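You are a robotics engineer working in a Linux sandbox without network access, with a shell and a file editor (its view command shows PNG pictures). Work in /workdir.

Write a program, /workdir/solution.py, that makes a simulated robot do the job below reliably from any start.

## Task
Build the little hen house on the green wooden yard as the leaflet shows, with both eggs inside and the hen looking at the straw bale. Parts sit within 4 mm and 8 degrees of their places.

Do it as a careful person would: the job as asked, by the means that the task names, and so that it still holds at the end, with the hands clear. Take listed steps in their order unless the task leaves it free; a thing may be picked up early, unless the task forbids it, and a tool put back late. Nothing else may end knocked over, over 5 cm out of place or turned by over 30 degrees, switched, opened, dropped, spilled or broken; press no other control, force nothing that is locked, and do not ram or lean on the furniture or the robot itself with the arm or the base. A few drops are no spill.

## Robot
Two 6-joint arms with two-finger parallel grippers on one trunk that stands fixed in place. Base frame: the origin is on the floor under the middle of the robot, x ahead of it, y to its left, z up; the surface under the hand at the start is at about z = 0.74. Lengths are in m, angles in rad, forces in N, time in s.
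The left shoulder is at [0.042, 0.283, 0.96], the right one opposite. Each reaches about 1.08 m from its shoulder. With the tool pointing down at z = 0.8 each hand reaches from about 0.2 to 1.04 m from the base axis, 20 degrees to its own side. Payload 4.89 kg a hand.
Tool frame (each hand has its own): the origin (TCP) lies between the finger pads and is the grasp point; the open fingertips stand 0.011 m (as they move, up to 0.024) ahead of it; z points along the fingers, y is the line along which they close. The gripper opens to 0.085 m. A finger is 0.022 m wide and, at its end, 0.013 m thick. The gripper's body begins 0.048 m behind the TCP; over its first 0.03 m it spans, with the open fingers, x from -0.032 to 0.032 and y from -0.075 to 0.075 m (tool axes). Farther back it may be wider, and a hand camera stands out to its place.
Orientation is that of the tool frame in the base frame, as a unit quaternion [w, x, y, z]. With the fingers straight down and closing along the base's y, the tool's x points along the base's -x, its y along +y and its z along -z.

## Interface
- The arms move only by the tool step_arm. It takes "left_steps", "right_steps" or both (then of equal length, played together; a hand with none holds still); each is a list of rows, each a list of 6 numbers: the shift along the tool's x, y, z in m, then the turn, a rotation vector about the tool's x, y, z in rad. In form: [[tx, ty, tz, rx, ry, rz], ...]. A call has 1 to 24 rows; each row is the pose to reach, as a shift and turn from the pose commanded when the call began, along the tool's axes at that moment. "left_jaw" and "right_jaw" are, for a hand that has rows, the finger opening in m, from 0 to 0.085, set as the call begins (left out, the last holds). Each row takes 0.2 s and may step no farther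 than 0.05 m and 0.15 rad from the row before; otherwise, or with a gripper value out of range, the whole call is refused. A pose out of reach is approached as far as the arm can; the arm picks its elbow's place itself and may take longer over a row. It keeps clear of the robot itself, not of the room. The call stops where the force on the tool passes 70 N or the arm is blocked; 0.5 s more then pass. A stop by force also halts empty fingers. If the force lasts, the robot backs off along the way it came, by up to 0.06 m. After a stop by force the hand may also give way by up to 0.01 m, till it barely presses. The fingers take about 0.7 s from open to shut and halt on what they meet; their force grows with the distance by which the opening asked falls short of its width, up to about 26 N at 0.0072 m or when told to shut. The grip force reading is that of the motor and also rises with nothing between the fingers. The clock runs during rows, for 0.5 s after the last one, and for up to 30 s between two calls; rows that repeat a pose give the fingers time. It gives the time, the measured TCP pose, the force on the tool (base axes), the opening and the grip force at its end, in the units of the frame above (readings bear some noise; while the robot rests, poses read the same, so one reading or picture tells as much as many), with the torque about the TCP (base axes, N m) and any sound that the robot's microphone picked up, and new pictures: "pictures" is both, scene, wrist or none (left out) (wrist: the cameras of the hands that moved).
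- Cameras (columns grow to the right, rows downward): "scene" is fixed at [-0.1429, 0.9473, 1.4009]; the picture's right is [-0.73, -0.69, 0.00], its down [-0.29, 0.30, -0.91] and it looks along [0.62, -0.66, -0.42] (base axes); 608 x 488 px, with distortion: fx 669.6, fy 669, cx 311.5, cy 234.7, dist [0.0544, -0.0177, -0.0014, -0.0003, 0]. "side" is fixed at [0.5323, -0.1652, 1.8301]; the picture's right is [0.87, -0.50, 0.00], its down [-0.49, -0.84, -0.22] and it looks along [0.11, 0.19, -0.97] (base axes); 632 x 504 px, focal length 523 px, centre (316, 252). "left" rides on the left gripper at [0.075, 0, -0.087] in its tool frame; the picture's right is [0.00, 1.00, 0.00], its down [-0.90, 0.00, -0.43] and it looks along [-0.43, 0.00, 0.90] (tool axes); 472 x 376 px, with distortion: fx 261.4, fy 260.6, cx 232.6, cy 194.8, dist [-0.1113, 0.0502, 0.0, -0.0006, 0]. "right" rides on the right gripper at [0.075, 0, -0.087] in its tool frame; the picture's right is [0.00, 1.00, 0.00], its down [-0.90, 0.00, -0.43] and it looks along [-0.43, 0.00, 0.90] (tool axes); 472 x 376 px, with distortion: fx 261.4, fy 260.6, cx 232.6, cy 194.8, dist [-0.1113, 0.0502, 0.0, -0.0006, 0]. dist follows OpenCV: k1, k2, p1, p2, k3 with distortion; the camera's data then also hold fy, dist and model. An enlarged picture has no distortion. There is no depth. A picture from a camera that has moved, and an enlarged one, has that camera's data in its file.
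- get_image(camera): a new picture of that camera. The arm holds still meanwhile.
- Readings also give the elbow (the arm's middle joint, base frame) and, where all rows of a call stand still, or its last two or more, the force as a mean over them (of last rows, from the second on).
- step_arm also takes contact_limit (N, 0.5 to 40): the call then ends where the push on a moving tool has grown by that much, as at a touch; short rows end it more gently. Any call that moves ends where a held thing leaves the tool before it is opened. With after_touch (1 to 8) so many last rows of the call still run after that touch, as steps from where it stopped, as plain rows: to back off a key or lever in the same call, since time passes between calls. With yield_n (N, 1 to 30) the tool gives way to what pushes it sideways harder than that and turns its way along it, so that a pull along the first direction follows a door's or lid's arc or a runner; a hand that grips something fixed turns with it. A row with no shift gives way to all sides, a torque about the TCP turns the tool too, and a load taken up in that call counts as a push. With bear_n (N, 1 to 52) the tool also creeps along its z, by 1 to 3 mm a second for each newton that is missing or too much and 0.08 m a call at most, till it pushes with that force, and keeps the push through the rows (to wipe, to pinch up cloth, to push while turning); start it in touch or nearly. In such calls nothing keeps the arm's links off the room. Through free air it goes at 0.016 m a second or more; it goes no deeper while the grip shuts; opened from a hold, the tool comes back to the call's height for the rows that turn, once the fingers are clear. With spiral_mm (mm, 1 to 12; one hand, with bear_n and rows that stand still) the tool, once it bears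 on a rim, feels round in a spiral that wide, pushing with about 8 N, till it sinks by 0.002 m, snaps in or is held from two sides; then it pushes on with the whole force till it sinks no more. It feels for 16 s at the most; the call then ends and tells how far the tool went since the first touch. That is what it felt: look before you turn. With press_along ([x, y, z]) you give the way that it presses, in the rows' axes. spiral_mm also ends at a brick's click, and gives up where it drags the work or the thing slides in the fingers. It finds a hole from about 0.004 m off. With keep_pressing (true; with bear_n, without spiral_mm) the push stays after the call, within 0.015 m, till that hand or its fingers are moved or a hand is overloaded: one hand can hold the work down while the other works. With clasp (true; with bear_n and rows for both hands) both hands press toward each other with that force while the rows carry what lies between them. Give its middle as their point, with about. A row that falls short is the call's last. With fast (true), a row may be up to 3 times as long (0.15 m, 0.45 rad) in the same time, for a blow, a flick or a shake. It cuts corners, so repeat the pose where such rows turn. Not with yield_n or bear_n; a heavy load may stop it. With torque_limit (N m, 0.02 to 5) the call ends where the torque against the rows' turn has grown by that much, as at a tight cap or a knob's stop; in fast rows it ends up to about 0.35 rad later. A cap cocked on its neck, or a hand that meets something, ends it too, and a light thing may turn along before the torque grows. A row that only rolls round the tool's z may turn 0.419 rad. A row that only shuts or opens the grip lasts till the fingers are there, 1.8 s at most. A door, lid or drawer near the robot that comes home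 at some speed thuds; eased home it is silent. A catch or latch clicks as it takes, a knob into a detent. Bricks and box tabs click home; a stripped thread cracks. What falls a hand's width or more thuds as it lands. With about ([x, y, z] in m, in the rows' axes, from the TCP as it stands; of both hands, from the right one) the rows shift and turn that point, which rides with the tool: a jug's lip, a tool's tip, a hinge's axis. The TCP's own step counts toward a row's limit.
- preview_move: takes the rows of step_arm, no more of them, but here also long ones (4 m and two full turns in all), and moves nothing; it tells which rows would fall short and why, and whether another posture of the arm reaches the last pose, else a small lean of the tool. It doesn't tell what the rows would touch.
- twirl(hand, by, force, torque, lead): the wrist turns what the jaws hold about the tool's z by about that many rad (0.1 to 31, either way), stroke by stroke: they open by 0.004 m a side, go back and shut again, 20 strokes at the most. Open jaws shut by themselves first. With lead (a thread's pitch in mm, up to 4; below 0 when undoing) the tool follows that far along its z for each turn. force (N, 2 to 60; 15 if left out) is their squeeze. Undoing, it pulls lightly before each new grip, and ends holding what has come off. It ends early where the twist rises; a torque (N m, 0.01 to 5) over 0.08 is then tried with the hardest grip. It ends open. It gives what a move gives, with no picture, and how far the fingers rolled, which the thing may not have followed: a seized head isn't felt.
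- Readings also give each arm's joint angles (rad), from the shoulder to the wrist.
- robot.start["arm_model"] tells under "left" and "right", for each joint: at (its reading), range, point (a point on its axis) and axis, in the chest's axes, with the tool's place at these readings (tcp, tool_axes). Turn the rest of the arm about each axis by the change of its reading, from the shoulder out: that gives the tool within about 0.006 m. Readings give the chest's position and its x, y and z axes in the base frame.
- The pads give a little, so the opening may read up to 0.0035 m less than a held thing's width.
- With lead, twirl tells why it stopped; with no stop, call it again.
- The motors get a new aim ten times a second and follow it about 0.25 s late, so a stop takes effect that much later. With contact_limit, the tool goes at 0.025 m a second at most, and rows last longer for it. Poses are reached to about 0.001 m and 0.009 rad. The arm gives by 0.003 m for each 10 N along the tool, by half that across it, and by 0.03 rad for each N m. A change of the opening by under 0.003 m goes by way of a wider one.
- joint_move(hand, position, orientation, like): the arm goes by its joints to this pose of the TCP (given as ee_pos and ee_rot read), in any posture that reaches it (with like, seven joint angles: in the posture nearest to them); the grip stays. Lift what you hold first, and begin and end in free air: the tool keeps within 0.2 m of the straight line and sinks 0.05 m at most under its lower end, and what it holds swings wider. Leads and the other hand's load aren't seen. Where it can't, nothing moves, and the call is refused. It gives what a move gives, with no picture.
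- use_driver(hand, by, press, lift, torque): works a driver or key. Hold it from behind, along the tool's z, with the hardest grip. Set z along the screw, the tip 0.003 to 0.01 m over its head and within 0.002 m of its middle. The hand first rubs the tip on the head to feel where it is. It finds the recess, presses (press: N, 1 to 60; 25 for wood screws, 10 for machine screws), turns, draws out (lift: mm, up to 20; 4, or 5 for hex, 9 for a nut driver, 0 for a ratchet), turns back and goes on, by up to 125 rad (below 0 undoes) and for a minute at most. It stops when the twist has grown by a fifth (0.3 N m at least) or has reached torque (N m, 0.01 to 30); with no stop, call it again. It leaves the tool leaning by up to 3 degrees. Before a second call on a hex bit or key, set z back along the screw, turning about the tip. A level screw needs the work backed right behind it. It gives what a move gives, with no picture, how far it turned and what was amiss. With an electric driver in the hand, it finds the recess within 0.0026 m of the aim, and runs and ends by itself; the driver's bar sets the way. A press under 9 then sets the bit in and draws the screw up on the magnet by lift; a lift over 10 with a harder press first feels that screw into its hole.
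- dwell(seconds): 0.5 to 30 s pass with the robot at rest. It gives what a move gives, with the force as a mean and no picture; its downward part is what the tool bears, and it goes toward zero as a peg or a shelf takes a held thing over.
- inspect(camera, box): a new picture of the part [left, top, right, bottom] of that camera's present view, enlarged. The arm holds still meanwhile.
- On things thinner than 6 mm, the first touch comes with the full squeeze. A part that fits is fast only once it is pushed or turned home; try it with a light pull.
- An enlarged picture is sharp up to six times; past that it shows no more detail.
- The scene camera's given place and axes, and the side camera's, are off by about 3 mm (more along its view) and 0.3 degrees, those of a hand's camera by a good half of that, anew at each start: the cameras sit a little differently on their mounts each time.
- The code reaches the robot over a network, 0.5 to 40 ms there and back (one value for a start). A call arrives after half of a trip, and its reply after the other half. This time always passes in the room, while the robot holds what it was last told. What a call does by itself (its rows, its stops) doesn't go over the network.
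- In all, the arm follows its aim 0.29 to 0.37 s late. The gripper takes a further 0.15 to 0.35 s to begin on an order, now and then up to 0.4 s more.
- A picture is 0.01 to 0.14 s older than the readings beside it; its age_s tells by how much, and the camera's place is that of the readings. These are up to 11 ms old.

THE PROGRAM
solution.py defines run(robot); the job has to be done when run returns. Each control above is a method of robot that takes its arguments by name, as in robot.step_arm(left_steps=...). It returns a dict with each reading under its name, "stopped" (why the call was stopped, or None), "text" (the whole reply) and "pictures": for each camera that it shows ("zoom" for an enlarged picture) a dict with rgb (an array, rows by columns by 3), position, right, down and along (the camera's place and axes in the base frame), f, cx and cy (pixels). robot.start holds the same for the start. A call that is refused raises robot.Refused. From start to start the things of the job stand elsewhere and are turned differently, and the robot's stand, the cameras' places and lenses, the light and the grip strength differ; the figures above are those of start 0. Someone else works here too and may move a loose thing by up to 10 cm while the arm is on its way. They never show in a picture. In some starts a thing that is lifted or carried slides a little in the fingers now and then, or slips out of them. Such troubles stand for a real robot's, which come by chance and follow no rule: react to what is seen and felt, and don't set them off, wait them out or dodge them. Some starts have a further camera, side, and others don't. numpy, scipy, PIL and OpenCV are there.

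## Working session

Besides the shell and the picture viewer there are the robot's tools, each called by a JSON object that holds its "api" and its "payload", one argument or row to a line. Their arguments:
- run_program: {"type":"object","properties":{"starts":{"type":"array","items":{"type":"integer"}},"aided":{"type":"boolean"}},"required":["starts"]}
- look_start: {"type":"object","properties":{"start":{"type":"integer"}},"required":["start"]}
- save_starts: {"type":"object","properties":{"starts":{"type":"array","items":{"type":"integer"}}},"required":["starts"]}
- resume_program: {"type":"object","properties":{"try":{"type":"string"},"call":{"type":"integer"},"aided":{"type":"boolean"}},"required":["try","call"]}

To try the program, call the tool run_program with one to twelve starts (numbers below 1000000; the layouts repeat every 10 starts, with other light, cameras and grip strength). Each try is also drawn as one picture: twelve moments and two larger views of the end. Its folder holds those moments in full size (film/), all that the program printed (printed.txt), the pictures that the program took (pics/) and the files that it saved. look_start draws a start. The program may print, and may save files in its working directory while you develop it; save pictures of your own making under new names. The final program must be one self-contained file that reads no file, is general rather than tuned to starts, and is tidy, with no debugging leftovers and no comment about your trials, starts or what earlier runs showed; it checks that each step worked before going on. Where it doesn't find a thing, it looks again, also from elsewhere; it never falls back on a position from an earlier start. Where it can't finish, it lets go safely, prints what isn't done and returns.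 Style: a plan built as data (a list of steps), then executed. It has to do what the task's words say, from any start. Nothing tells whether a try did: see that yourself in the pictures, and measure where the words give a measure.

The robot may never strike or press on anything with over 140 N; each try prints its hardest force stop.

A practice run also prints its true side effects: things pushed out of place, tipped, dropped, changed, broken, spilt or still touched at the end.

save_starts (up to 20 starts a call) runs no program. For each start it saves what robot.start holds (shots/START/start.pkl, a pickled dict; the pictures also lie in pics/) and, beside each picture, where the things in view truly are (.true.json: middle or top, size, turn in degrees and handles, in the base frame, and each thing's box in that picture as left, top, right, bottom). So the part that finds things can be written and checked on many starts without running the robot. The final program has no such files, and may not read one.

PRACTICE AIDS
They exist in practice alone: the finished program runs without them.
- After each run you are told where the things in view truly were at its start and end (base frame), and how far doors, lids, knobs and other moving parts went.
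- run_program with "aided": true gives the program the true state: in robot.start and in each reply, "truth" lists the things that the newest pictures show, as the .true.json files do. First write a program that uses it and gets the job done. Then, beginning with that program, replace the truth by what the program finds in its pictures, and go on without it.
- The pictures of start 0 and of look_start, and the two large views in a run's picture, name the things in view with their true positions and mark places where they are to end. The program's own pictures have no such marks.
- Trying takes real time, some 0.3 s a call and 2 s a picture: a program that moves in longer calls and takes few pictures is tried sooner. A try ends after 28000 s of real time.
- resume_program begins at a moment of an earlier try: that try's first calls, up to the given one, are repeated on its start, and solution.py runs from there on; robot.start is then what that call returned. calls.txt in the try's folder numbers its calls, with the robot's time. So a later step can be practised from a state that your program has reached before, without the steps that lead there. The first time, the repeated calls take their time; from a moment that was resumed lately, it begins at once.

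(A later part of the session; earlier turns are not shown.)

```bash
cd /workdir && cat src/70_main.py
```

```text
# ---------------------------------------------------------------- building

# How a part may have slid between the pads, in the tool frame.
SLIDES = [shift_mm(x, 0, z) for x, z in ((0, 0), (0, 4), (0, 9), (-6, 0), (6, 0))]


class Builder(Site):
    """Carries out the steps."""

    def __init__(self, robot):
        super().__init__(robot)
        self.troubles, self.misses, self.freeings = Counter(), Counter(), Counter()
        self.sources, self.cleared = {}, set()

    def meeting_spots(self):
        return apply(self.yard.pose, list(itertools.product((-0.1, 0), (-0.2, 0, 0.2), (0.25,))))

    def fetch(self, step):
        """Gets a part for a step into a hand, and tells which arm has it."""
        place, whim = Thing(step.part, self.place(step)), min(10 * self.troubles[step], 30)
        things = sorted((thing for thing in self.loose if thing.shape is step.part),
                        key=lambda thing: angle(thing.pose[:3, 2], Z) // 20 + norm(thing.centre - place.centre))
        if not things:
            raise Trouble(f"the {step.part.name} isn't to be seen")
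        for thing, drop in itertools.product(things, sorted({0, step.part.drop})):
            ends = [thing, Thing(step.part, shift(z=drop) @ place.pose)]
            for pick in best_picks(self.arms, ends, self.scene, 1, whimsical(grasps(thing), whim)):
                return self.pick_up(pick)
        for thing in things:
            for firsts in pick_rounds(self.arms, thing, self.scene, whimsical(grasps(thing), whim)):
                if passing := relay(firsts, place, self.meeting_spots(), self.scene):
                    return self.pick_up(passing[0])
        for thing in things:
            rough = whimsical(grabs(thing), whim)
            firsts = [pick for arm in self.arms for pick in best_picks([arm], [thing], self.scene, 2, rough)]
            if step in self.cleared and (passing := relay(firsts, place, self.meeting_spots(), self.scene)):
                return self.pick_up(passing[0], play=0.01)
            self.free(step, thing, firsts)
        raise Trouble(f'no hand can get at the {step.part.name}')

    def free(self, step, thing, picks):
        """Gets a hemmed-in part into the open, by one of some rough picks and by a push in turn; does nothing if neither can be done."""
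        self.freeings[step] += 1
        if (self.freeings[step] % 2 == 0 or not picks) and (shove := best_shove(self.arms, thing, self.scene)):
            self.push(thing, *shove)
        elif picks:
            self.put_aside(self.pick_up(min(picks, key=lambda pick: pick.cost), play=0.02))
            self.cleared.add(step)
        else:
            return
        raise Trouble(f'the {step.part.name} was hemmed in')

    def push(self, thing, arm, first, last):
        """Lowers the shut fingers beside a loose part and pushes it along."""
        self.park(arm.other)
        self.travel(arm, first @ shift(z=-STANDOFF), 0)
        self.lose(thing)
        arm.settle(first @ shift(z=-STANDOFF), 1.2 * MM)
        if not arm.slide(arm.aim @ shift(z=STANDOFF), pace=0.004, contact_limit=4):
            arm.slide(last @ inverse(first) @ arm.aim, pace=0.004, contact_limit=5)
        self.withdraw(arm, 0)

    def pick_up(self, pick, play=2.5 * MM):
        """Takes a loose part and lifts it clear."""
        arm, thing = pick.arm, pick.thing
        self.park(arm.other)
        self.travel(arm, pick.tool @ shift(z=-STANDOFF), pick.grasp.width + SPREAD)
        before = thing.pose
        if measure(thing, [arm.view(thing.corners)], self.scene, slack((2, 2, 0.7), (1.2, 1.2, 3))).share < 0.3:
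            self.lose(thing, before)
            raise Trouble(f"the {thing.shape.name} isn't where it was")
        self.loose.remove(thing)
        try:
            self.grip(pick, play)
        except Trouble:
            self.lose(thing)
            raise
        self.sources[arm] = thing.pose
        if arm.slide(shift(z=thing.shape.depth + HOVER) @ arm.aim, pace=0.005, contact_limit=20):
            arm.check_hold()
            raise Trouble(f"the {thing.shape.name} didn't come up freely")
        return arm

    def grip(self, pick, play, obstacles=()):
        """Goes in along the fingers and shuts them on a part; where that fails the hand comes back empty."""
        arm, width, name = pick.arm, pick.grasp.width, pick.thing.shape.name
        if not elbow_room(arm, pick.tool, width, 0, self.scene + list(obstacles), ease=0):
            raise Trouble(f'there is no room at the {name}')
        arm.settle(pick.tool @ shift(z=-STANDOFF), 1.2 * MM)
        touched = arm.slide(arm.aim @ shift(z=STANDOFF), pace=0.004, contact_limit=4)
        short = (inverse(arm.tool) @ pick.tool)[2, 3] if touched else 0
        if short < 8 * MM:
            if not touched:
                arm.settle(pick.tool, 0.7 * MM)
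            arm.set_jaw(0)
            if arm.width > 1.5 * MM and abs(arm.width - width) < play:
                arm.held = Thing(pick.thing.shape, shift(z=short) @ inverse(pick.twin @ pick.grasp.tool))
                return
        self.withdraw(arm, max(width, arm.width) + SPREAD)
        raise Trouble(f'the fingers missed the {name}')

    def withdraw(self, arm, opening):
        """Opens the fingers and backs out along them."""
        arm.held = None
        arm.set_jaw(opening)
        arm.slide(arm.aim @ shift(z=-STANDOFF), pace=0.008, rest=2)

    def gauge(self, arm, supports=(), busy=(), wary=False):
        """Measures how a part lies in the fingers, with the other hand watching, and how its supports stand.

        Tells how far the part was from where it was thought to be."""
        thing, watcher = arm.now.load[0], arm.other
        below = Thing(thing.shape, shift(z=-HOVER) @ thing.pose)
        points = np.vstack([thing.corners, below.corners])
        views = [arm.view(points)]
        if self.watch(watcher, [thing, below], [views[0].eye], [arm.now, *busy]):
            views = [arm.view(points), watcher.view(points)]
        before, swivel = thing.corners, 4 if thing.shape.rounds else 1
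        for size in (1, 3, 6):
            guesses = [Thing(thing.shape, arm.tool @ slide @ arm.held.pose) for slide in SLIDES]
            leeway = slack(size * np.array([1.5, 0.5, 1.5]), size * np.array([swivel, 2, swivel]))
            thing, seen = rated(guesses, views, self.scene, leeway, arm.tool[:3, :3])[0]
            if seen.share > 0.42:
                break
        else:
            self.put_aside(arm)
            raise Trouble(f'the {thing.shape.name} has shifted far in the fingers')
        unknowns = [Unknown(pose(other.centre), slack(0.6, 0.8), [other]) for other in (thing, *supports)]
        unknowns += [Unknown(np.eye(4), slack(0.15, 0.03), views=[view]) for view in views]
        fit([thing, self.yard, *supports], views, self.scene + [thing], unknowns, (1, 0.5))
        arm.held.pose = inverse(arm.tool) @ thing.pose
        if wary and any(likeness(other, views, self.scene + [thing]).weight < -60 for other in (self.yard, *supports)):
            raise Trouble(f'the place for the {thing.shape.name} has moved')
        return norm(thing.corners - before).max()

    def placing(self, arm, step):
        """The best tool pose that brings the held part into its place; None if there is no room for any."""
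        costs = []
        for twin in step.part.twins:
            tool = self.place(step) @ twin @ inverse(arm.held.pose)
            room = elbow_room(arm, shift(z=2 * MM + step.part.drop) @ tool, arm.width, step.part.depth + HOVER, self.scene, ease=0.3)
            if room and angle(tool[:3, 2], -Z) < 92:
                costs.append((min(strain(arm, tool), 90) + CRAMP / room + 0.1 * turn_between(tool, arm.aim), tool))
        return min(costs, key=lambda pair: pair[0], default=(0, None))[1]

    def hand_over(self, giver, step):
        """Passes the held part to the other hand, in a grasp that suits its place."""
        part, grasp = step.part, Grasp(step.part, inverse(giver.held.pose), giver.width, 0)
        first = Pick(0, giver, giver.now.load[0], np.eye(4), grasp)
        passing = relay([first], Thing(part, self.place(step)), self.meeting_spots(), self.scene)
        if passing is None:
            self.put_aside(giver)
            raise Trouble(f"the {part.name} can't be put in as it is held")
        second, taker = passing[1], giver.other
        self.park(taker)
        self.travel(giver, second.thing.pose @ grasp.tool)
        self.gauge(giver)
        second.thing.pose = giver.tool @ giver.held.pose
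        self.travel(taker, second.tool @ shift(z=-STANDOFF), second.grasp.width + SPREAD)
        if measure(second.thing, [arm.view(second.thing.corners) for arm in self.arms], self.scene, slack(1.5, 3)).share < 0.3:
            raise Trouble(f'the {part.name} has shifted in the fingers')
        self.grip(second, 2.5 * MM, [giver.now.hand])
        self.sources[taker] = self.sources[giver]
        self.withdraw(giver, giver.width + SPREAD)
        self.park(giver)
        return taker

    def insert(self, arm, tool):
        """Feels the held part into its place, where the tool has the given pose; it comes back up if the part won't go in."""
        depth, corners = arm.held.shape.depth, apply(tool, arm.held.corners)
        tip = apply(inverse(tool), np.r_[apply(tool, arm.held.centre)[:2], corners[:, 2].min()])

        def height():
            return apply(arm.tool, tip)[2] - apply(tool, tip)[2]

        def lower(distance, pace, force):
            touched = arm.slide(shift(z=-distance) @ arm.aim, pace, contact_limit=force)
            arm.check_hold()
            return touched

        ready = shift(z=depth + 2.5 * MM) @ tool
        arm.settle(shift(z=depth + HOVER) @ tool, 1 * MM, tip)
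        blocked = lower(HOVER - 2.5 * MM, 3 * MM, 3) and height() > depth + 4 * MM
        for feel in () if blocked else (False, False, True):
            arm.settle(ready, 0.3 * MM, tip)
            lower(6 * MM, 1.2 * MM, 3)
            if feel and height() > depth - 2 * MM:
                arm.follow([arm.aim] * 3, bear_n=5, spiral_mm=2, press_along=(-arm.aim[2, :3]).tolist())
            if height() < depth - 2 * MM:
                for force in (6, 12):
                    lower(max(height() - 4 * MM, 0), 4 * MM, force)
                    lower(min(height(), 6 * MM) + 1.5 * MM, 1.5 * MM, force)
                    if height() < 1.2 * MM:
                        return True
                if height() < max(min(3 * MM, depth / 3), arm.held.shape.drop):
                    return True
                break
            arm.slide(shift(z=ready[2, 3] - arm.tool[2, 3]) @ arm.aim)
        arm.slide(shift(z=depth + HOVER - height()) @ arm.aim, pace=0.005, rest=2)
        return False

    def build(self, step):
        """Puts a step's part into its place, lets go and checks it there."""
        arm = next((arm for arm in self.arms if arm.held), None) or self.fetch(step)
        if arm.held.shape is not step.part:
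            self.put_aside(arm)
            raise Trouble(f'the {step.name} has to go in first')
        rise = shift(z=step.part.depth + HOVER)
        for _ in range(7):
            tool = self.placing(arm, step)
            if tool is None:
                arm = self.hand_over(arm, step)
                continue
            if norm(difference(rise @ tool, arm.tool)) > 0.3 or not way(arm, rise @ tool, self.scene):
                self.park(arm.other)
            self.travel(arm, rise @ tool)
            busy = [arm.posture(matrix, arm.width + SPREAD, ease=0) for matrix in (tool, tool @ shift(z=-STANDOFF))]
            if self.gauge(arm, [self.built[name] for name in step.on], list(filter(None, busy)), not self.troubles[step]) > 4 * MM:
                continue
            tool = self.placing(arm, step)
            if tool is not None and norm(difference(rise @ tool, arm.tool)) < 0.15:
                if self.insert(arm, tool):
                    return self.leave(arm, step)
                self.misses[step] += 1
                if self.misses[step] % 3:
                    raise Trouble(f"the {step.name} didn't go in")
                break
        self.put_aside(arm)
        raise Trouble(f"the {step.name} won't go in")

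    def leave(self, arm, step):
        """Lets go of a part in its place and looks whether it sits there."""
        thing = arm.now.load[0]
        self.withdraw(arm, arm.width + SPREAD)
        self.loose.append(thing)
        seen = measure(thing, [hand.view(thing.corners) for hand in self.arms], self.scene, slack(1, 1.5))
        if seen.share < 0.35 or not self.sits(thing, step):
            seen = measure(thing, self.look_around([thing]), self.scene, slack(2, 4))
        if seen.share < 0.3:
            self.lose(thing)
        elif self.sits(thing, step):
            self.loose.remove(thing)
            self.built[step.name] = thing
            return
        raise Trouble(f"the {step.name} doesn't sit in its place")

    def put_aside(self, arm):
        """Sets the held part down on the nearest open spot, where it will be looked at afresh.

        One that is on its side is turned with its top toward the robot, so that a leaning hand can stand it up."""
        thing, things = arm.now.load[0], [other for other in self.scene if other.shape not in TABLES]
        grid = np.array([(x * MM, y * MM, BOARD_TOP * MM) for x in range(-110, 130, 20) for y in range(-360, 370, 20)])
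        spots, fronts = (apply(self.yard.pose, grid - ahead * X) for ahead in (0, 0.06))
        room = np.min([other.shape.distance(apply(inverse(other.pose), points)) for other in things for points in (spots, fronts)], 0)
        order = np.argsort(10 * np.maximum(thing.shape.radius + 0.04 - room, 0) + norm(spots - thing.centre))
        up = thing.pose[:3, 2]
        self.park(arm.other)
        for yaw, spot in itertools.product([180 - heading(up)] * int(abs(up[2]) < 0.7) + [0], spots[order[:40]]):
            above = shift(*spot) @ turn(Z, yaw) @ shift(*-np.r_[thing.centre[:2], arm.now.lowest - 0.03]) @ arm.aim
            low = arm.posture(shift(z=-0.025) @ above, arm.width, arm.held)
            if low and low.room(things, 2 * MM) > MM and way(arm, above, self.scene):
                self.travel(arm, above)
                arm.slide(shift(z=-0.045) @ arm.aim, pace=0.003, contact_limit=3)
                self.lose(arm.now.load[0])
                return self.withdraw(arm, arm.width + 2 * SPREAD)

    def recover(self):
        """After trouble: finds out what the hands still hold, what still stands, and where lost parts lie."""
        for arm in self.arms:
            if arm.held:
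                thing = arm.now.load[0]
                arm.set_jaw(0)
                if arm.width < 1.5 * MM:
                    self.lose(thing, self.sources[arm])
                    arm.held = None
            arm.get_clear(self.scene)
        if self.yard is None:
            self.find_yard()
        else:
            self.follow_yard()
        self.find_lost()
        self.review()

    def work(self):
        """Goes through the plan; a step whose part has come out of its place is done again."""
        settled = False
        while max(self.troubles.values(), default=0) < 10:
            step = next(iter(self.to_do), None)
            try:
                if not settled:
                    self.recover()
                    settled = True
                elif step:
                    self.build(step)
                else:
                    self.review()
                    if not self.to_do:
                        return
                    raise Trouble('a part has left its place')
            except Trouble as trouble:
                print(f'{step.name if step else "last look"}: {trouble}')
                self.troubles[step] += 1
                settled = False

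    def finish(self):
        """Lets go of whatever is still held, takes the hands away and says what isn't done."""
        for arm in self.arms:
            for action in [self.put_aside] * bool(arm.held) + [self.park]:
                with contextlib.suppress(Trouble):
                    action(arm)
        print(f'Not done: {", ".join(step.name for step in self.to_do)}.' if self.to_do else 'All parts have been put in.')
        if self.unseen:
            print(f'No longer to be seen: {", ".join(sorted(self.unseen))}.')


def run(robot):
    cv2.setNumThreads(1)
    builder = Builder(robot)
    try:
        builder.work()
    finally:
        builder.finish()
```

```bash
cd /workdir && cat src/60_site.py src/25_plan.py
```

```text
# ---------------------------------------------------------------- knowing where things are

# Places for the left hand's camera as x, y, z, yaw, pitch; the right hand mirrors them.
# The lookouts are in the base frame, the others in the yard's.
LOOKOUTS = [(0.48, 0.18, 1.2, 0, 38), (0.65, 0.4, 1.2, -70, 40), (0.4, 0.15, 1.3, 0, 25)]
AROUND_YARD = [(-0.11, 0, 0.27, 0, 23), (-0.075, -0.11, 0.26, 70, 33), (-0.075, 0.11, 0.26, -70, 33), (-0.24, 0, 0.23, 0, 50)]
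OVER_TABLE = [(-0.08, 0.08, 0.33, 0, 55), (-0.15, 0.17, 0.33, 0, 25), (-0.15, 0.4, 0.33, 0, 25), (0, 0.44, 0.33, -15, 48),
              (0.15, 0.36, 0.33, 130, 25), (0.15, 0.12, 0.33, 130, 25)]
TABLE_MIDDLE, TABLE_EXTENT = (0.05, 0, TABLE_TOP * MM), (0.27, 0.55)
SIDE_MIDDLE, SIDE_EXTENT = (0.05, -0.65, TABLE_TOP * MM), (0.27, 0.14)
STEPS = {step.name: step for step in PLAN}


class Site:
    """What the robot knows of the table, and its ways of looking at it.

    A part is loose, built in (by its step's name), held by an arm, or lost; a lost one has poses where it may be.
    `unseen` names the steps whose parts were built in and can since be seen neither there nor elsewhere."""

    def __init__(self, robot):
        self.arms = Body(robot).arms
        self.yard, self.fixed, self.loose, self.built, self.lost, self.unseen = None, [], [], {}, [], set()

    @property
    def scene(self):
        return self.fixed + self.loose + list(self.built.values())

    @property
    def sight(self):
        """All that may show in a picture."""
        return self.scene + [thing for arm in self.arms for thing in arm.now.load]

    @property
    def table(self):
        """The middle of the table's top."""
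        return apply(self.yard.pose, TABLE_MIDDLE)

    @property
    def to_do(self):
        return [step for step in PLAN if step.name not in self.built]

    def travel(self, arm, goal, jaw=None):
        """Takes a hand to a pose through the air; it feels its way on the last stretch, down among the things."""
        if jaw is not None:
            arm.jaw = jaw
        postures = way(arm, goal, self.scene)
        if postures is None:
            raise Trouble(f'the {arm.side} hand has no free way')
        tools = [posture.tool for posture in postures]
        aloft = max([1] + [index + 1 for index, posture in enumerate(postures) if posture.lowest > SKYLINE])
        if arm.follow(tools[:aloft], jaw=jaw, rest=1) or tools[aloft:] and arm.follow(tools[aloft:], contact_limit=15):
            if arm.held:
                arm.check_hold()
            raise Trouble(f'the {arm.side} arm was stopped on its way')

    def park(self, arm):
        """Takes a hand out of the way; one that holds a part stays low over the table, beside the yard."""
        goals = [parking(arm)]
        if arm.held:
            spots = apply(self.yard.pose, [(-0.05, y * arm.sign, 0) for y in (0.3, 0.24)])
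            goals = [shift(*(spot - arm.now.load[0].centre)[:2], SKYLINE + 0.03 - arm.now.lowest) @ arm.aim for spot in spots]
            goals = [goal for goal in goals if way(arm, goal, self.scene)]
        if goals and norm(arm.aim[:3, 3] - goals[0][:3, 3]) > 0.01:
            self.travel(arm, goals[0])

    def tour(self, frame, stations, points=None):
        """Pictures from each free hand at each of some stations."""
        views = []
        for arm in self.arms:
            self.park(arm.other)
            for x, y, z, yaw, pitch in () if arm.held else stations:
                goal = reachable(arm, frame @ camera_at(np.array([x, y * arm.sign, z]), yaw * arm.sign, pitch))
                if way(arm, goal, self.scene):
                    self.travel(arm, goal, OPEN)
                    views.append(arm.view(points))
        return views

    def watch(self, arm, things, eyes, busy=()):
        """Takes a hand to where it sees some things from a new side, clear of the postures that the other arm will take."""
        points = spread_out(np.vstack([apply(thing.pose, thing.shape.wire) for thing in things]), 60)
        distance = 0.17 + 0.6 * norm(np.ptp(points, axis=0))
        hands = [thing for posture in busy for thing in posture.things]
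        blockers = [thing for thing in self.scene if thing not in things] + [arm.other.now.hand] + arm.other.now.load
        for tool in viewpoints(arm, points, blockers, eyes, min(distance, 0.33)):
            there = arm.posture(tool, OPEN)
            if (there.room(self.scene + hands, 0.025) > 0.02
                    and all(there.arm_room(posture, 0.03) > 0.025 for posture in busy) and way(arm, tool, self.scene)):
                self.travel(arm, tool, OPEN)
                return True
        return False

    def look_around(self, things, count=3):
        """Pictures of some things from several sides, by the nearer hand."""
        arm = min(self.arms, key=lambda arm: norm(things[0].centre - arm.chain.base) + bool(arm.held))
        self.park(arm.other)
        views = []
        while len(views) < count and self.watch(arm, things, [view.eye for view in views]):
            views.append(arm.view(np.vstack([thing.corners for thing in things])))
        return views

    def spot_yard(self, yaws):
        """The yard as seen from afar."""
        for station in LOOKOUTS:
            views = self.tour(np.eye(4), [station])
            yard, seen = level_candidates(YARD, views, [], np.array([0.7, 0, 0.775]), (0.35, 0.5), yaws)[0]
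            if seen.share > 0.25:
                return yard
        raise Trouble("the yard isn't to be seen")

    def find_yard(self):
        """Finds the yard, then learns from it its exact pose, how the cameras sit on the hands and their colour casts."""
        yard = self.spot_yard(np.arange(0, 360, 3))
        views = self.tour(yard.pose, AROUND_YARD, yard.corners)
        mounts = [Unknown(np.eye(4), slack(2, 0.3), views=[view for view in views if view.camera == arm.side]) for arm in self.arms]
        if not all(mount.views for mount in mounts):
            raise Trouble("a hand can't get near the yard")
        before = [mount.views[0].pose for mount in mounts]
        fit([yard], views, [], [Unknown(yard.pose, slack((20, 20, 8), (0.01, 0.01, 2)), [yard])] + mounts, (6, 4, 2, 1, 0.5))
        if likeness(yard, views, []).share < 0.5:
            raise Trouble("the yard isn't where it seemed to be")
        for arm, mount, first in zip(self.arms, mounts, before):
            arm.mount, arm.gains = arm.mount @ inverse(first) @ mount.views[0].pose, white_balance(mount.views)
        self.yard, self.fixed = yard, [yard] + [Thing(shape, yard.pose) for shape in (BRACKETS, *TABLES)]

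    def follow_yard(self):
        """Looks whether the yard has been moved; if so, all that stands on its board is taken to have moved with it."""
        riders = [thing for thing in self.scene if thing.shape is not LEAFLET]
        for from_afar in (False, True):
            if from_afar:
                twist = difference(self.spot_yard(heading(self.yard.pose[:3, 0]) + np.arange(-60, 60, 3)).pose, self.yard.pose)
                Unknown(shift(*self.yard.pose[:3, 3]), None, riders).advance(twist * (1, 1, 0, 0, 0, 1))
            views, unknown = self.look_around([self.yard]), Unknown(self.yard.pose, slack((3, 3, 0.3), (0.01, 0.01, 1.5)), riders)
            align(self.yard, views, self.sight, unknown)
            fit([self.yard], views, self.sight, [unknown], (1.5, 0.7))
            if likeness(self.yard, views, self.sight).share > 0.35:
                return
        raise Trouble("the yard isn't to be seen")

    def survey(self):
        """Looks over the table for the leaflet, the holders and all parts that aren't known yet."""
        frame = self.yard.pose @ shift(*DICE.normal(size=3) * (0.015, 0.015, 0))
        views, known = self.tour(frame, OVER_TABLE), [thing.shape for thing in self.fixed]
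        if LEAFLET not in known:
            centre, yaws = apply(self.yard.pose, (0.27, 0, -0.026)), heading(self.yard.pose[:3, 0]) + np.arange(-30, 30)
            leaflet, seen = level_candidates(LEAFLET, views, self.sight, centre, (0.15, 0.3), yaws)[0]
            self.fixed += [leaflet] * bool(seen.share > 0.32)
        for shape in SEATS:
            if shape not in known:
                self.find_holder(shape, views)
        for part in sorted(self.missing(), key=lambda part: -part.radius * (part.colour != WOOD)):
            if not self.find(part, views, self.table, TABLE_EXTENT):
                self.find(part, views, apply(self.yard.pose, SIDE_MIDDLE), SIDE_EXTENT)

    def find_holder(self, shape, views):
        """Seeks a holder in pictures, then looks from close by what stands in it."""
        found = level_candidates(shape, views, self.sight, self.table + 0.025 * Z, TABLE_EXTENT, np.arange(-90, 90, 2))
        others = [thing for thing in self.fixed if thing.shape not in TABLES]
        for holder in [thing for thing, seen in found if seen.share > 0.2 and gap(thing, others, MM) > -3 * MM]:
            tall = [Thing(part, holder.pose @ seat) for part, seats in SEATS[shape].items() for seat in seats]
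            close = self.look_around([holder] + tall)
            measure(holder, close, self.sight, slack(1, (0.01, 0.01, 0.5)))
            parts = seated_parts(holder, close, self.sight + [holder], self.missing())
            if parts or likeness(holder, close, self.sight).share > 0.6:
                self.fixed.append(holder)
                self.loose += parts
                return

    def missing(self):
        """The parts of the plan that are nowhere to be had."""
        known = self.loose + list(self.built.values()) + [arm.held for arm in self.arms if arm.held]
        return list((Counter(step.part for step in PLAN) - Counter(thing.shape for thing in known)).elements())

    def find(self, part, views, centre, extent, hints=()):
        """Seeks a part in pictures, and makes sure of each find from close by."""
        found = loose_candidates(part, views, self.sight, centre, extent)
        found += rated([Thing(part, hint) for hint in hints], views, self.sight, slack(3, 4))
        places = [shift(*thing.centre) for thing, seen in sorted(found, key=lambda pair: -pair[1].share) if seen.share > 0.1]
        for place in distinct(places, part.radius, 1, 3):
            near = [thing for thing, _ in found if norm(thing.centre - place[:3, 3]) < part.radius]
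            close = self.look_around(near)
            below = np.r_[place[:2, 3], centre[2]]
            options = loose_candidates(part, close, self.sight, below, (part.radius + 0.03,) * 2)
            thing, seen = max(options + rated(near, close, self.sight, slack(2, 4)), key=lambda pair: pair[1].weight)
            if seen.share > 0.42 and gap(thing, self.loose + list(self.built.values()), MM) > -3 * MM:
                self.loose.append(thing)
                return True
        return False

    def lose(self, thing, *hints):
        """Notes that a part is no longer where it was known to be."""
        self.loose = [other for other in self.loose if other is not thing]
        self.built = {name: other for name, other in self.built.items() if other is not thing}
        self.lost.append((thing, [thing.pose, *hints]))

    def find_lost(self):
        """Seeks each lost part near where it was last; failing that, or if the next step lacks its part, all over the table."""
        sought = [thing.shape for thing, _ in self.lost] + [step.part for step in self.to_do[:1]]
        while self.lost:
            thing, hints = self.lost.pop()
            below = np.r_[thing.centre[:2], self.table[2]]
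            self.find(thing.shape, self.look_around([Thing(PATCH, shift(*below))], 4), below, (0.2, 0.2), hints)
        if set(sought) & set(self.missing()):
            self.survey()
        for step, thing in itertools.product(PLAN, list(self.loose)):
            if step.name not in self.built and thing.shape is step.part and self.sits(thing, step):
                self.loose.remove(thing)
                self.built[step.name] = thing

    def checked(self, thing, views):
        """A part measured anew, as it was if the pictures say little, or None if they show that it is gone."""
        again = Thing(thing.shape, thing.pose)
        seen = measure(again, views, [other for other in self.sight if other is not thing], slack(1.5, 2))
        return None if seen.refutes else again if seen.weight > 40 else thing

    def review(self):
        """Looks at the house again, and from close by at any part in doubt. A part that has gone is sought."""
        views = self.look_around(list(self.built.values())) if self.built else []
        for step in reversed(PLAN):
            if step.name not in self.built or step.under in self.built or step.name in self.unseen:
                continue
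            thing = self.built[step.name]
            again = self.checked(thing, views)
            if not again or not self.sits(again, step):
                again = self.checked(thing, self.look_around([thing]))
            if again:
                thing.pose = again.pose
                if not self.sits(thing, step):
                    self.loose.append(self.built.pop(step.name))
                continue
            self.lose(thing)
            self.find_lost()
            if step.part in self.missing() and step.name not in self.built:
                self.built[step.name] = thing
                self.unseen.add(step.name)

    def sits(self, thing, step):
        """Whether a part is in its step's place; since it can't sink into that, seeming too low counts for less.

        Its pose becomes that of the twin which is turned like the place."""
        place = self.yard.pose @ step.place
        thing.pose = min((thing.pose @ twin for twin in thing.shape.twins), key=lambda matrix: turn_between(matrix, place))
        turned = angle(thing.pose[:3, 2], Z) / 2 if step.part is EGG else turn_between(thing.pose, place)
        off = thing.centre - apply(place, step.part.centre)
        return norm(off * (1, 1, 1 if off[2] > 0 else 0.5)) < 3 * MM and turned < 6

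    def place(self, step):
        """Where a step's part has to go, given how the parts that receive it really stand."""
        planned, actual = [], []
        for name in step.on:
            corners = self.built[name].shape.corners
            top = corners[corners[:, 2] > corners[:, 2].max() - 12 * MM]
            planned += list(apply(self.yard.pose @ STEPS[name].place, top))
            actual += list(apply(self.built[name].pose, top))
        if not planned:
            return self.yard.pose @ step.place
        before, after = np.mean(planned, 0), np.mean(actual, 0)
        yaw = np.cross(planned - before, actual - after)[:, 2].sum() / ((planned - before)[:, :2] ** 2).sum()
        return shift(*after) @ turn(Z, yaw / DEG) @ shift(*-before) @ self.yard.pose @ step.place


# ---------------------------------------------------------------- the leaflet's steps

@dataclass(eq=False)
class Step:
    """Put a part at a place, given in the yard's frame.

    `on` names the steps whose parts receive it, `under` the step whose part shuts it in."""
    name: str
    part: Part
    place: np.ndarray
    on: tuple = ()
    under: str = ''


def at(x, y, z, yaw=0):
    return shift_mm(x, y, z) @ turn(Z, yaw)


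# The yard's frame has its origin on the yard under the middle of the house; the path leads to the front along -x.
POSTS = ('back left post', 'back right post', 'front left post', 'front right post')
PLAN = [
    Step('nest', NEST, at(0, 0, -6), under='ceiling frame'),
    Step('left egg', EGG, at(0, 16, 6), on=('nest',), under='ceiling frame'),
    Step('right egg', EGG, at(0, -16, 6), on=('nest',), under='ceiling frame'),
    Step('back left post', POST, at(50, 60, -17), under='ceiling frame'),
    Step('back right post', POST, at(50, -60, -17), under='ceiling frame'),
    Step('front left post', POST, at(-50, 60, -17), under='ceiling frame'),
    Step('front right post', POST, at(-50, -60, -17), under='ceiling frame'),
    Step('back wall', PLAIN_WALL, at(50, 0, 0, yaw=90), on=POSTS[:2], under='ceiling frame'),
    Step('left wall', WINDOW_WALL, at(0, 60, 0), on=POSTS[::2], under='ceiling frame'),
    Step('right wall', WINDOW_WALL, at(0, -60, 0), on=POSTS[1::2], under='ceiling frame'),
    Step('front wall', DOOR_WALL, at(-50, 0, 0, yaw=90), on=POSTS[2:], under='ceiling frame'),
    Step('ceiling frame', FRAME, at(0, 0, 81), on=POSTS, under='roof'),
    Step('back gable', GABLE, at(50, 0, 91, yaw=90), on=('ceiling frame',), under='roof'),
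    Step('front gable', GABLE, at(-50, 0, 91, yaw=90), on=('ceiling frame',), under='roof'),
    Step('roof', ROOF, at(0, 0, 141), on=('back gable', 'front gable')),
    Step('straw bale', BALE, at(-105, 65, -8)),
    Step('hen', HEN, at(-105, -60, -12, yaw=90)),
    Step('weather vane', VANE, at(0, 0, 172.5, yaw=-90), on=('roof',)),
]
```

```bash
cd /workdir && cat src/50_grasps.py; cat dev/debug.py
```

```text
# ---------------------------------------------------------------- grasps

BITES = np.array([2, 3, 4.5, 6, 8, 10, 13, 17, 22, 28, 36, 44]) * MM
SPREAD = 0.007      # how much wider than a part the fingers stand around it
STANDOFF = 0.06     # from how far back the hand comes in along its fingers
HOVER = 0.02        # how high over the rim of its place a part is held for measuring
ROOMY = 0.006       # more room than this around the hand is no better
CRAMP = 0.018       # divided by the room around the hand, this adds to a grasp's cost
SHOVE = 0.05        # how far a part is pushed to get it into the open


@dataclass(eq=False)
class Grasp:
    """A tool pose in a part's frame, the width between the pads there, and how poor a hold it gives."""
    part: Part
    tool: np.ndarray
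    width: float
    cost: float

    def fits(self):
        """Whether the hand gets there without touching the part."""
        stages = [(0, 2 * MM)] + [(back, SPREAD) for back in (0, 0.012, 0.025, 0.04)]
        hands = (hand_at(self.tool @ shift(z=-back), self.width + spread, PADDING // 2) for back, spread in stages)
        return all(gap(hand, [Thing(self.part, np.eye(4))], 0.6 * MM) > 0.5 * MM for hand in hands)


def pinch_grasps(part, shape, axis, width, middle):
    """The grasps that close along an axis on a part, or on a piece of it, from where its faces meet the pads."""
    balance = np.average([solid.centre for solid in part.solids], 0, [solid.volume for solid in part.solids])
    steps, up = np.arange(-shape.radius, shape.radius, MM), unit(np.cross(axis, X if abs(axis @ X) < 0.9 else Y))
    origin = shape.centre + axis * (axis @ (middle - shape.centre))
    contact = origin + (steps[:, None, None] * up + steps[:, None] * np.cross(axis, up)).reshape(-1, 3)
    for side in (axis, -axis):
        contact = contact[shape.distance(contact + side * (width / 2 - 0.6 * MM)) < 0]
        contact = contact[shape.distance(contact + side * (width / 2 + 0.6 * MM)) > 0]
    for degrees in range(0, 360, 15):
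        axes = turn(axis, degrees)[:3, :3] @ np.c_[np.cross(axis, up), axis, up]
        across, plane, deep = (contact @ axes).T
        for offset in (across.min() + across.max()) / 2 + np.arange(-6, 7) * max(4 * MM, part.radius / 7):
            strip = np.abs(across - offset) < 0.011
            if not strip.any() or not across.min() - 6 * MM < offset < across.max() + 6 * MM:
                continue
            for tip in deep[strip].min() + BITES[BITES < np.ptp(deep[strip]) + 8 * MM]:
                touched = contact[strip & (deep < tip) & (deep > tip - 0.037)]
                if len(touched) >= 12:
                    lever, off_pad = touched.mean(0) - balance, abs((touched.mean(0) @ axes)[0] - offset)
                    cost = 300 / np.sqrt(len(touched)) * (1 + norm(lever) / 0.05)
                    cost += (0.6 * abs(lever @ np.cross(axis, Z)) + off_pad) / MM
                    tool = pose(axes @ (offset, plane[0], tip - tip_depth(width)), axes)
                    yield from (Grasp(part, tool @ roll, width, cost) for roll in about_z(2))


@functools.cache
def grasp_stock(part):
    """A part's grasps on flat faces, and those on its round solids."""
    flat = [pinch_grasps(part, part, axis, width * MM, np.array(middle) * MM) for axis, width, middle in part.pinches]
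    rounds = [pinch_grasps(part, Shape(part.solids[index]), axis, width * MM, np.zeros(3)) for axis, width, index in part.rounds]
    return list(itertools.chain(*flat)), list(itertools.chain(*rounds))


def grasps(thing):
    """The ways to hold a part; those on round solids are turned to close level, as the part lies."""
    flat, rounds = grasp_stock(thing.shape)
    up = thing.pose[2, :3]
    level = turn(Z, heading(up) + 90 if abs(up[2]) < 0.95 else -heading(thing.pose[:3, 0]))
    return flat + [replace(grasp, tool=level @ grasp.tool) for grasp in rounds]


def grabs(thing):
    """Rough holds from above, on whatever lies between the pads, for a part that offers no proper grasp."""
    points, found = apply(thing.pose, thing.shape.wire), []
    yaws = heading(min(thing.pose[:3, :3].T, key=lambda axis: abs(axis[2]))) + np.arange(0, 180, 15)
    for anchor, yaw, offset, bite in itertools.product(spread_out(points, 20), yaws, (-0.007, 0, 0.007), BITES[1:6:2]):
        tips = shift(*anchor) @ turn(Z, yaw) @ DOWN @ shift(offset, 0, bite)
        local = apply(inverse(tips), points)
        local = local[(np.abs(local[:, 0]) < 0.011) & (local[:, 2] < 0)]
        local = local[np.argsort(local[:, 1])]
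        pieces = np.split(local, np.flatnonzero(np.diff(local[:, 1]) > 0.02) + 1)
        piece = min(pieces, key=lambda piece: np.abs(piece[:, 1]).min())
        low, high = piece[0, 1], piece[-1, 1]
        contacts = [piece[np.abs(piece[:, 1] - side) < MM] for side in (low, high)]
        one, other = (contact.mean(0) for contact in contacts)
        skew, margin = angle(unit(other - one), Y), min(-one[2], -other[2], 0.011 - abs(one[0]), 0.011 - abs(other[0]))
        if 2 * MM < high - low < OPEN - SPREAD and skew < 30 and margin > MM:
            tool = inverse(thing.pose) @ tips @ shift(0, (low + high) / 2, -tip_depth(high - low))
            rocking = 0.022 - max(np.ptp(contact[:, 0]) for contact in contacts)
            cost = 1.5 * skew + 80 * MM / margin + (0.5 * norm(anchor - thing.centre) + 1.5 * rocking) / MM
            found += [Grasp(thing.shape, tool @ roll, high - low, cost) for roll in about_z(2)]
    return found


def whimsical(choice, whim):
    """Some grasps with their costs raised at random by up to a whim, so that a second try need not repeat the first."""
    return [replace(grasp, cost=grasp.cost + DICE.uniform(0, whim)) for grasp in choice] if whim else choice


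def elbow_room(arm, tool, width, rise, scene, ease=1.0):
    """The room that an arm has at a grasp, on the way in along its fingers and rising by a height; 0 if out of reach."""
    stages = [(tool @ shift(z=-back), width + SPREAD) for back in (0, 0.015, 0.03, STANDOFF)]
    stages += [(shift(z=height) @ tool, width) for height in np.linspace(0, rise, int(rise / 0.015) + 2)]
    room = ROOMY
    for matrix, opening in stages:
        posture = arm.posture(matrix, opening, ease=ease)
        room = posture.room(scene, room) if posture else 0
        if room < 0.7 * MM * ease:
            return 0
    return room


@functools.cache
def feelers(hand):
    return spread_out(hand.wire[hand.wire[:, 2] > -0.12], 150)


def blocked(hand, scene):
    """A quick first test: whether any of a few points of a hand lies inside a thing."""
    points = apply(hand.pose, feelers(hand.shape))
    return any(thing.shape.clearance(apply(inverse(thing.pose), points), MM) < 0 for thing in scene)


class Access:
    """What it costs an arm to hold a thing with each of some grasps, on the best of the thing's twins."""

    def __init__(self, arm, thing, choice, scene):
        self.arm, self.thing, self.grasps = arm, thing, choice
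        self.others, self.rise = [other for other in scene if other is not thing], thing.shape.depth + HOVER
        self.near = sorted(self.others, key=lambda other: other.shape.distance(apply(inverse(other.pose), [thing.centre]))[0])[:12]
        self.tools = (thing.pose @ np.array(thing.shape.twins))[:, None] @ np.array([grasp.tool for grasp in choice])
        self.strains = np.maximum(strain(arm, self.tools), strain(arm, shift(z=self.rise) @ self.tools))
        self.least = self.strains.min(0) + CRAMP / ROOMY

    def best(self, index):
        """The cost and the twin for the grasp with this index; None if it can't be taken."""
        grasp, least, twin = self.grasps[index], np.inf, None
        for option in np.argsort(self.strains[:, index]):
            tool, cost = self.tools[option, index], self.strains[option, index]
            if cost + CRAMP / ROOMY >= least - 1:
                break
            if not blocked(hand_at(tool, grasp.width + SPREAD, PADDING), self.near) and grasp.fits:
                room = elbow_room(self.arm, tool, grasp.width, self.rise, self.others)
                if room and cost + CRAMP / room < least:
                    least, twin = cost + CRAMP / room, self.thing.shape.twins[option]
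        return None if twin is None else (least, twin)


@dataclass
class Pick:
    """An arm, a thing, and the grasp to take on one of its twins."""
    cost: float
    arm: Arm
    thing: Thing
    twin: np.ndarray
    grasp: Grasp

    @property
    def tool(self):
        return self.thing.pose @ self.twin @ self.grasp.tool


def best_picks(arms, things, scene, count, choice):
    """The best few unlike picks of the first of some things, with grasps of a choice that the arm can take on all of them."""
    if not choice:
        return []
    found, accesses = [], [[Access(arm, thing, choice, scene) for thing in things] for arm in arms]
    bounds = np.array([[grasp.cost for grasp in choice] + sum(access.least for access in row) for row in accesses])
    for which, index in zip(*np.unravel_index(np.argsort(bounds, axis=None)[:np.isfinite(bounds).sum()], bounds.shape)):
        arm, grasp = arms[which], choice[index]
        if len(found) >= count and bounds[which, index] > found[count - 1].cost - 1:
            break
        if count > 1 and any(pick.arm is arm and np.abs(pick.grasp.tool - grasp.tool).max(0) @ (0, 1, 1, 70) < 0.5 for pick in found):
            continue
        results = list(itertools.takewhile(bool, (access.best(index) for access in reversed(accesses[which]))))
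        if len(results) == len(things):
            found.append(Pick(grasp.cost + sum(cost for cost, _ in results), arm, things[0], results[-1][1], grasp))
            found.sort(key=lambda pick: pick.cost)
    return found[:count]


def pick_rounds(arms, thing, scene, choice):
    """Lists of good picks of a thing; each list closes across other widths than those before it."""
    choice = [grasp for grasp in choice if grasp.cost < 100]
    while picks := best_picks(arms, [thing], scene, 8, choice):
        yield picks
        choice = [grasp for grasp in choice if all(grasp.width != pick.grasp.width for pick in picks)]


def meeting(first, second, spots, scene):
    """A pose for a part, at one of the spots, where two arms can hold it; each is an (arm, tool on the part, width)."""
    rotations = Rotation.random(6000, random_state=DICE).as_matrix()
    poses = np.array([pose(spot, rotation) for spot, rotation in zip(itertools.cycle(spots), rotations)])
    costs = sum(np.maximum(strain(arm, poses @ tool), strain(arm, poses @ tool @ shift(z=-STANDOFF))) ** 2
                for arm, tool, _ in (first, second))
    for matrix in poses[np.argsort(costs)[:min(np.isfinite(costs).sum(), 150)]]:
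        giving, taking = ([arm.posture(matrix @ tool @ shift(z=-back), width + SPREAD) for back in (0, STANDOFF)]
                          for arm, tool, width in (first, second))
        if (all(one.arm_room(other, 0.03) > 0.025 for one in giving for other in taking)
                and all(posture.room(scene, 0.03) > 0.025 for posture in giving + taking)):
            return matrix
    return None


def relay(firsts, place, spots, scene):
    """A way from one of some picks to the place through the other hand: that pick, and the other hand's at their meeting."""
    place, takers = Thing(place.shape, shift(z=place.shape.drop) @ place.pose), {first.arm.other for first in firsts}
    for few, many in ((0, 40), (40, 250)):
        seconds = {arm: best_picks([arm], [place], scene, many, grasps(place))[few:] for arm in takers}
        pairs = [(first, second, twin) for first in firsts for second in seconds[first.arm.other] for twin in place.shape.twins]
        for first, second, twin in sorted(pairs, key=lambda pair: pair[0].cost + pair[1].cost):
            holds = [(pick.arm, turned @ pick.grasp.tool, pick.grasp.width) for pick, turned in ((first, first.twin), (second, twin))]
            giving, taking = ([hand_at(tool @ shift(z=-back), width + spread, padding)
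                               for back, spread in ((0, 0), (0, SPREAD), (0.02, SPREAD), (0.04, SPREAD))]
                              for (_, tool, width), padding in zip(holds, (0, PADDING)))
            if all(gap(hand, giving, 4 * MM) > 3 * MM for hand in taking):
                matrix = meeting(*holds, spots, scene)
                if matrix is not None:
                    return first, Pick(second.cost, second.arm, Thing(place.shape, matrix), twin, second.grasp)
    return None


def crowding(thing, others):
    """The share of the ground under and around a thing that others take up; 1 where the ground falls away."""
    rings = np.vstack([ring(size * thing.shape.radius + 0.01) for size in (0.3, 0.8, 1.3)])
    around = np.c_[rings + thing.centre[:2], np.full(len(rings), thing.corners[:, 2].min())]
    above, below = (np.min([other.shape.distance(apply(inverse(other.pose), around + height * Z)) for other in others], 0) < 0
                    for height in (4 * MM, -12 * MM))
    return above.mean() if below.all() else 1.0


def best_shove(arms, thing, scene):
    """The arm, and its first and last tool pose, for pushing a part toward open ground with shut fingers; None if there is no way."""
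    others, points, options = [other for other in scene if other is not thing], apply(thing.pose, thing.shape.wire), []
    for yaw in range(0, 360, 30):
        ahead = apply(turn(Z, yaw), X)
        track = [Thing(thing.shape, shift(*ahead * distance + 2 * MM * Z) @ thing.pose) for distance in np.linspace(0, SHOVE, 6)[1:]]
        relief = crowding(thing, others) - crowding(track[-1], others)
        if relief < 0.08 or any(gap(there, others, MM) < -MM for there in track):
            continue
        for rise, aside in itertools.product(BITES[BITES < np.ptp(points[:, 2]) - 4 * MM], (0, -0.01, 0.01, -0.02, 0.02)):
            frame = shift(*points.mean(0)[:2], points[:, 2].min() + rise) @ turn(Z, yaw) @ shift(y=aside)
            met = within(apply(inverse(frame), points), np.array([-1, -0.008, 2 * MM]), np.array([1, 0.008, 1]), 0)
            for arm, roll in itertools.product(arms, about_z(4)) if len(met) else ():
                first = frame @ shift(met[:, 0].min() - 0.018, 0, tip_depth(0)) @ DOWN @ roll
                cost = strain(arm, first) - 100 * relief + (2 * rise + abs(aside)) / MM + DICE.uniform(0, 10)
                options.append((cost, arm, first, ahead))
    for _, arm, first, ahead in sorted(options, key=lambda option: option[0]):
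        tools = [shift(*ahead * distance) @ first for distance in np.linspace(0, SHOVE + 0.01, 7)]
        if elbow_room(arm, first, 0, 0, scene) and all(elbow_room(arm, tool, 0, 0, others) for tool in tools[1:]):
            return arm, first, tools[-1]
    return None


# ======== DEV ONLY: logging ========
import time, pickle, os, traceback
np.set_printoptions(precision=2, suppress=True, linewidth=200)
_T0 = time.time(); _LOG = open('log.txt', 'w', buffering=1); _N = [0]; _B = [None]; _D = [0]
os.makedirs('ov', exist_ok=True)
def _nm(s): return getattr(s, 'name', None) or ([k for k, v in globals().items() if v is s] + ['?'])[0]
def _log(*a):
    b = _B[0]
    _LOG.write('%4.0f/%4.0f ' % (b.arms[0].body.reply['clock'] if b else 0, time.process_time()) + ' ' * _D[0] + ' '.join(str(x) for x in a) + '\n')
def _rel(m):
    b = _B[0]; m = inverse(b.yard.pose) @ m if b and b.yard else m
    return '%s tilt %.1f yaw %.1f' % ((m[:3, 3] / MM).round(1), angle(m[:3, 2], Z), heading(m[:3, 0]))
def _overlay(view, things, scene):
    im = (np.clip(view.rgb, 0, 1) * 255).astype(np.uint8)
    for t in things:
        for p in view.project(outline(t, view, list(scene) + list(things), 350)[0]):
            cv2.circle(im, tuple(np.round(p * 8).astype(int)), 5, (255, 0, 0) if t.shape.colour not in (ORANGE, PINK) else (0, 255, 255), -1, cv2.LINE_AA, 3)
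    return im
def _save(tag, things, views, scene):
    if not views: return ''
    _N[0] += 1; name = 'ov/%03d_%s' % (_N[0], tag.replace(' ', '_'))
    ims = [_overlay(v, things, scene) for v in views[:12]]; cols = min(4, len(ims)); h, w = ims[0].shape[:2]
    W = np.zeros((h * ((len(ims) + cols - 1) // cols), w * cols, 3), np.uint8)
    for k, i in enumerate(ims): W[k // cols * h:k // cols * h + h, k % cols * w:k % cols * w + w] = i[:h, :w]
    cv2.imwrite(name + '.jpg', W[..., ::-1], [cv2.IMWRITE_JPEG_QUALITY, 88])
    pack = lambda ts: [([k for k, v in globals().items() if v is t.shape and k.isupper()] + [None])[0] for t in ts]
    pickle.dump(dict(things=list(zip(pack(things), [t.pose for t in things])), scene=list(zip(pack(scene), [t.pose for t in scene])),
        views=[dict(png=cv2.imencode('.webp', (np.clip(v.rgb, 0, 1) * 255 + .5).astype(np.uint8), [cv2.IMWRITE_WEBP_QUALITY, 97])[1], pose=v.pose, f=v.f, middle=v.middle, camera=v.camera,
                    hands=[(round(2000 * h.shape.solids[1].low[1]), h.pose) for h in v.hands]) for v in views]), open(name + '.pkl', 'wb'))
    return name
_inside = [0]; _measure, _rated, _fit = measure, rated, fit
def measure(thing, views, scene, leeway, axes=np.eye(3)):
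    before = Thing(thing.shape, thing.pose); _inside[0] += 1
    r = _measure(thing, views, scene, leeway, axes); _inside[0] -= 1
    if not _inside[0]:
        _log('measure', _nm(thing.shape), 'share %.2f w %.0f' % (r.share, r.weight), 'moved', (thing.centre - before.centre) @ axes / MM, difference(thing.pose, before.pose)[3:] @ axes / DEG, _rel(thing.pose), _save(_nm(thing.shape), [thing], views, scene))
    return r
def rated(things, views, scene, leeway, axes=np.eye(3)):
    _inside[0] += 1; r = _rated(things, views, scene, leeway, axes); _inside[0] -= 1
    if r: _log('rated', [(_nm(t.shape)[:4], round(l.weight), round(float(l.share), 2)) for t, l in r[:5]], _rel(r[0][0].pose), _save('r_' + _nm(r[0][0].shape), [r[0][0]], views, scene) if len(set(t.shape for t in things)) == 1 and things[0].shape not in (POST,) else '')
    return r
def fit(things, views, scene, unknowns, searches):
    _fit(things, views, scene, unknowns, searches)
    if not _inside[0]: _log('fit', *[np.r_[u.twist[:3] / MM, u.twist[3:] / DEG] for u in unknowns], _save('fit', things, views, scene))
_likeness = likeness
def likeness(thing, views, scene):
    r = _likeness(thing, views, scene)
    if not _inside[0]: _log('like', _nm(thing.shape), '%.2f %.0f' % (r.share, r.weight))
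    return r
def _wrap(cls, name, show=lambda *a, **k: '', after=None):
    f = getattr(cls, name)
    def g(self, *a, **k):
        _log(name, show(self, *a, **k)); _D[0] += 1
        try: r = f(self, *a, **k)
        except Trouble as t: _log('TROUBLE', t); raise
        finally: _D[0] -= 1
        if after: _log(name, '->', after(self, r))
        return r
    setattr(cls, name, g)
def _tell(t): return 'lean %.0f>%.0f cam %.0f' % (angle(t[:3, 2], -Z), heading(t[:3, 2]), heading(t[:3, 0]))
for _n in ('find_yard', 'follow_yard', 'recover', 'find_lost', 'review', 'hand_over', 'put_aside', 'finish'): _wrap(Builder, _n)
_wrap(Builder, 'survey', after=lambda s, r: [(_nm(t.shape), _rel(t.pose)) for t in s.fixed[3:]] + [t.shape.name[:4] for t in s.loose])
_wrap(Builder, 'find', lambda s, p, *a: p.name, lambda s, r: r)
_wrap(Builder, 'build', lambda s, step: '======== ' + step.name + ' call %d' % _CALLS[0])
_wrap(Builder, 'pick_up', lambda s, p, **k: '%s cost %.0f(%.0f) w %.0f tip %s %s' % (p.arm.side, p.cost, p.grasp.cost, p.grasp.width / MM, (apply(p.grasp.tool, (0, 0, tip_depth(p.grasp.width))) / MM).round(), _tell(p.tool)), lambda s, r: 'width %.1f' % (r.width / MM))
_wrap(Builder, 'gauge', after=lambda s, r: '%.1f' % (r / MM))
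_wrap(Builder, 'insert', lambda s, a, t: _tell(t), lambda s, r: r)
_CALLS = [0]; _follow = Arm.follow
def _f(self, poses, jaw=None, rest=0, **o):
    z0 = self.tool; r = _follow(self, poses, jaw, rest, **o); rep = self.body.reply
    if o.get('contact_limit') == 4 and not r: _log('reach', self.side[0], 'off aim', difference(self.aim, self.tool)[:3] @ self.tool[:3, :3] / MM)
    if r or (self.held and o):
        _log('move', self.side[0], {k: v for k, v in o.items() if k != 'press_along'}, 'tip' if self.held else 'tool', _rel(self.tool @ self.held.pose if self.held else self.tool), 'F', rep[self.side + '_ft_force'], 'w %.1f' % (self.width / MM), (rep['stopped'] or '').split('): ', 1)[-1].replace("the force on the tool changed by as much as was asked; the commanded pose now lies on the row's line, as far along as the tool got", 'CONTACT'))
    if 'out of reach' in rep['text'] or 'sound' in rep['text'] or 'heard' in rep['text']: _log('TEXT', [l for l in rep['text'].split('\n') if ': [' not in l and not l.startswith(('clock', 'left_', 'right_'))])
    return r
Arm.follow = _f
class _Abort(Exception): pass
_LIMIT = [3600, 4500]
class _Counting:
    def __init__(self, robot): self.r = robot; self.start = robot.start; self.Refused = robot.Refused
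    def __getattr__(self, n):
        def g(**k):
            if _B[0] and (_B[0].arms[0].body.reply['clock'] > _LIMIT[0] or time.time() - _T0 > _LIMIT[1] or os.path.exists('/workdir/STOP')): raise _Abort()
            _CALLS[0] += 1; return getattr(self.r, n)(**k)
        return g
_key = lambda t: (next(k for k, v in globals().items() if v is t.shape and k.isupper()), t.pose)
_build = Builder.build
def _b(self, step):
    pickle.dump(dict(fixed=[_key(t) for t in self.fixed], loose=[_key(t) for t in self.loose], built={n: _key(t) for n, t in self.built.items()}, clock=self.arms[0].body.reply['clock'],
        arms=[(a.aim, a.jaw, a.mount, a.gains, _key(a.held) if a.held else None, self.sources.get(a)) for a in self.arms]), open('state_%04d.pkl' % _CALLS[0], 'wb'))
    return _build(self, step)
Builder.build = _b
def _restore(robot, folder):
    import glob
    first = pickle.load(open(folder + '/start.pkl', 'rb')); now = robot.start
    f = min(glob.glob(folder + '/state_*.pkl'), key=lambda f: abs(pickle.load(open(f, 'rb'))['clock'] - now['clock'])); s = pickle.load(open(f, 'rb'))
    c = _Counting(robot); c.start = first; b = Builder(c); mk = lambda k: Thing(globals()[k[0]], k[1])
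    if 'left_ee_pos' not in now: now = robot.dwell(seconds=0.5); _CALLS[0] += 1
    b.arms[0].body.reply = now; _CALLS[0] += int(f[-8:-4]); pickle.dump(first, open('start.pkl', 'wb'))
    b.fixed, b.loose, b.built = [mk(k) for k in s['fixed']], [mk(k) for k in s['loose']], {n: mk(k) for n, k in s['built'].items()}; b.yard = b.fixed[0]
    for a, (aim, jaw, mount, gains, held, src) in zip(b.arms, s['arms']): a.aim, a.jaw, a.mount, a.gains, a.held, b.sources[a] = aim, jaw, mount, gains, mk(held) if held else None, src
    return b
def run(robot):
    cv2.setNumThreads(1)
    if 'RESUME' in globals(): b = _B[0] = _restore(robot, RESUME); b.recover = lambda: delattr(b, 'recover')
    else: pickle.dump(dict(robot.start), open('start.pkl', 'wb')); b = _B[0] = Builder(_Counting(robot))
    try:
        (EXPERIMENT(b) if 'EXPERIMENT' in globals() else b.work()); b.finish()
    except _Abort: print('DEV ABORT')
    except Exception: _log(traceback.format_exc()); raise
    finally:
        for n, t in b.built.items(): _log('END', n, (t.centre - apply(b.yard.pose @ STEPS[n].place, t.shape.centre)) / MM, '%.1f' % turn_between(t.pose, b.yard.pose @ STEPS[n].place))
        _log('yard', b.yard.pose[:3, 3] / MM if b.yard else None, 'real %.0f' % (time.time() - _T0), 'calls', _CALLS[0], 'MB', __import__('resource').getrusage(0).ru_maxrss // 1024)
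```

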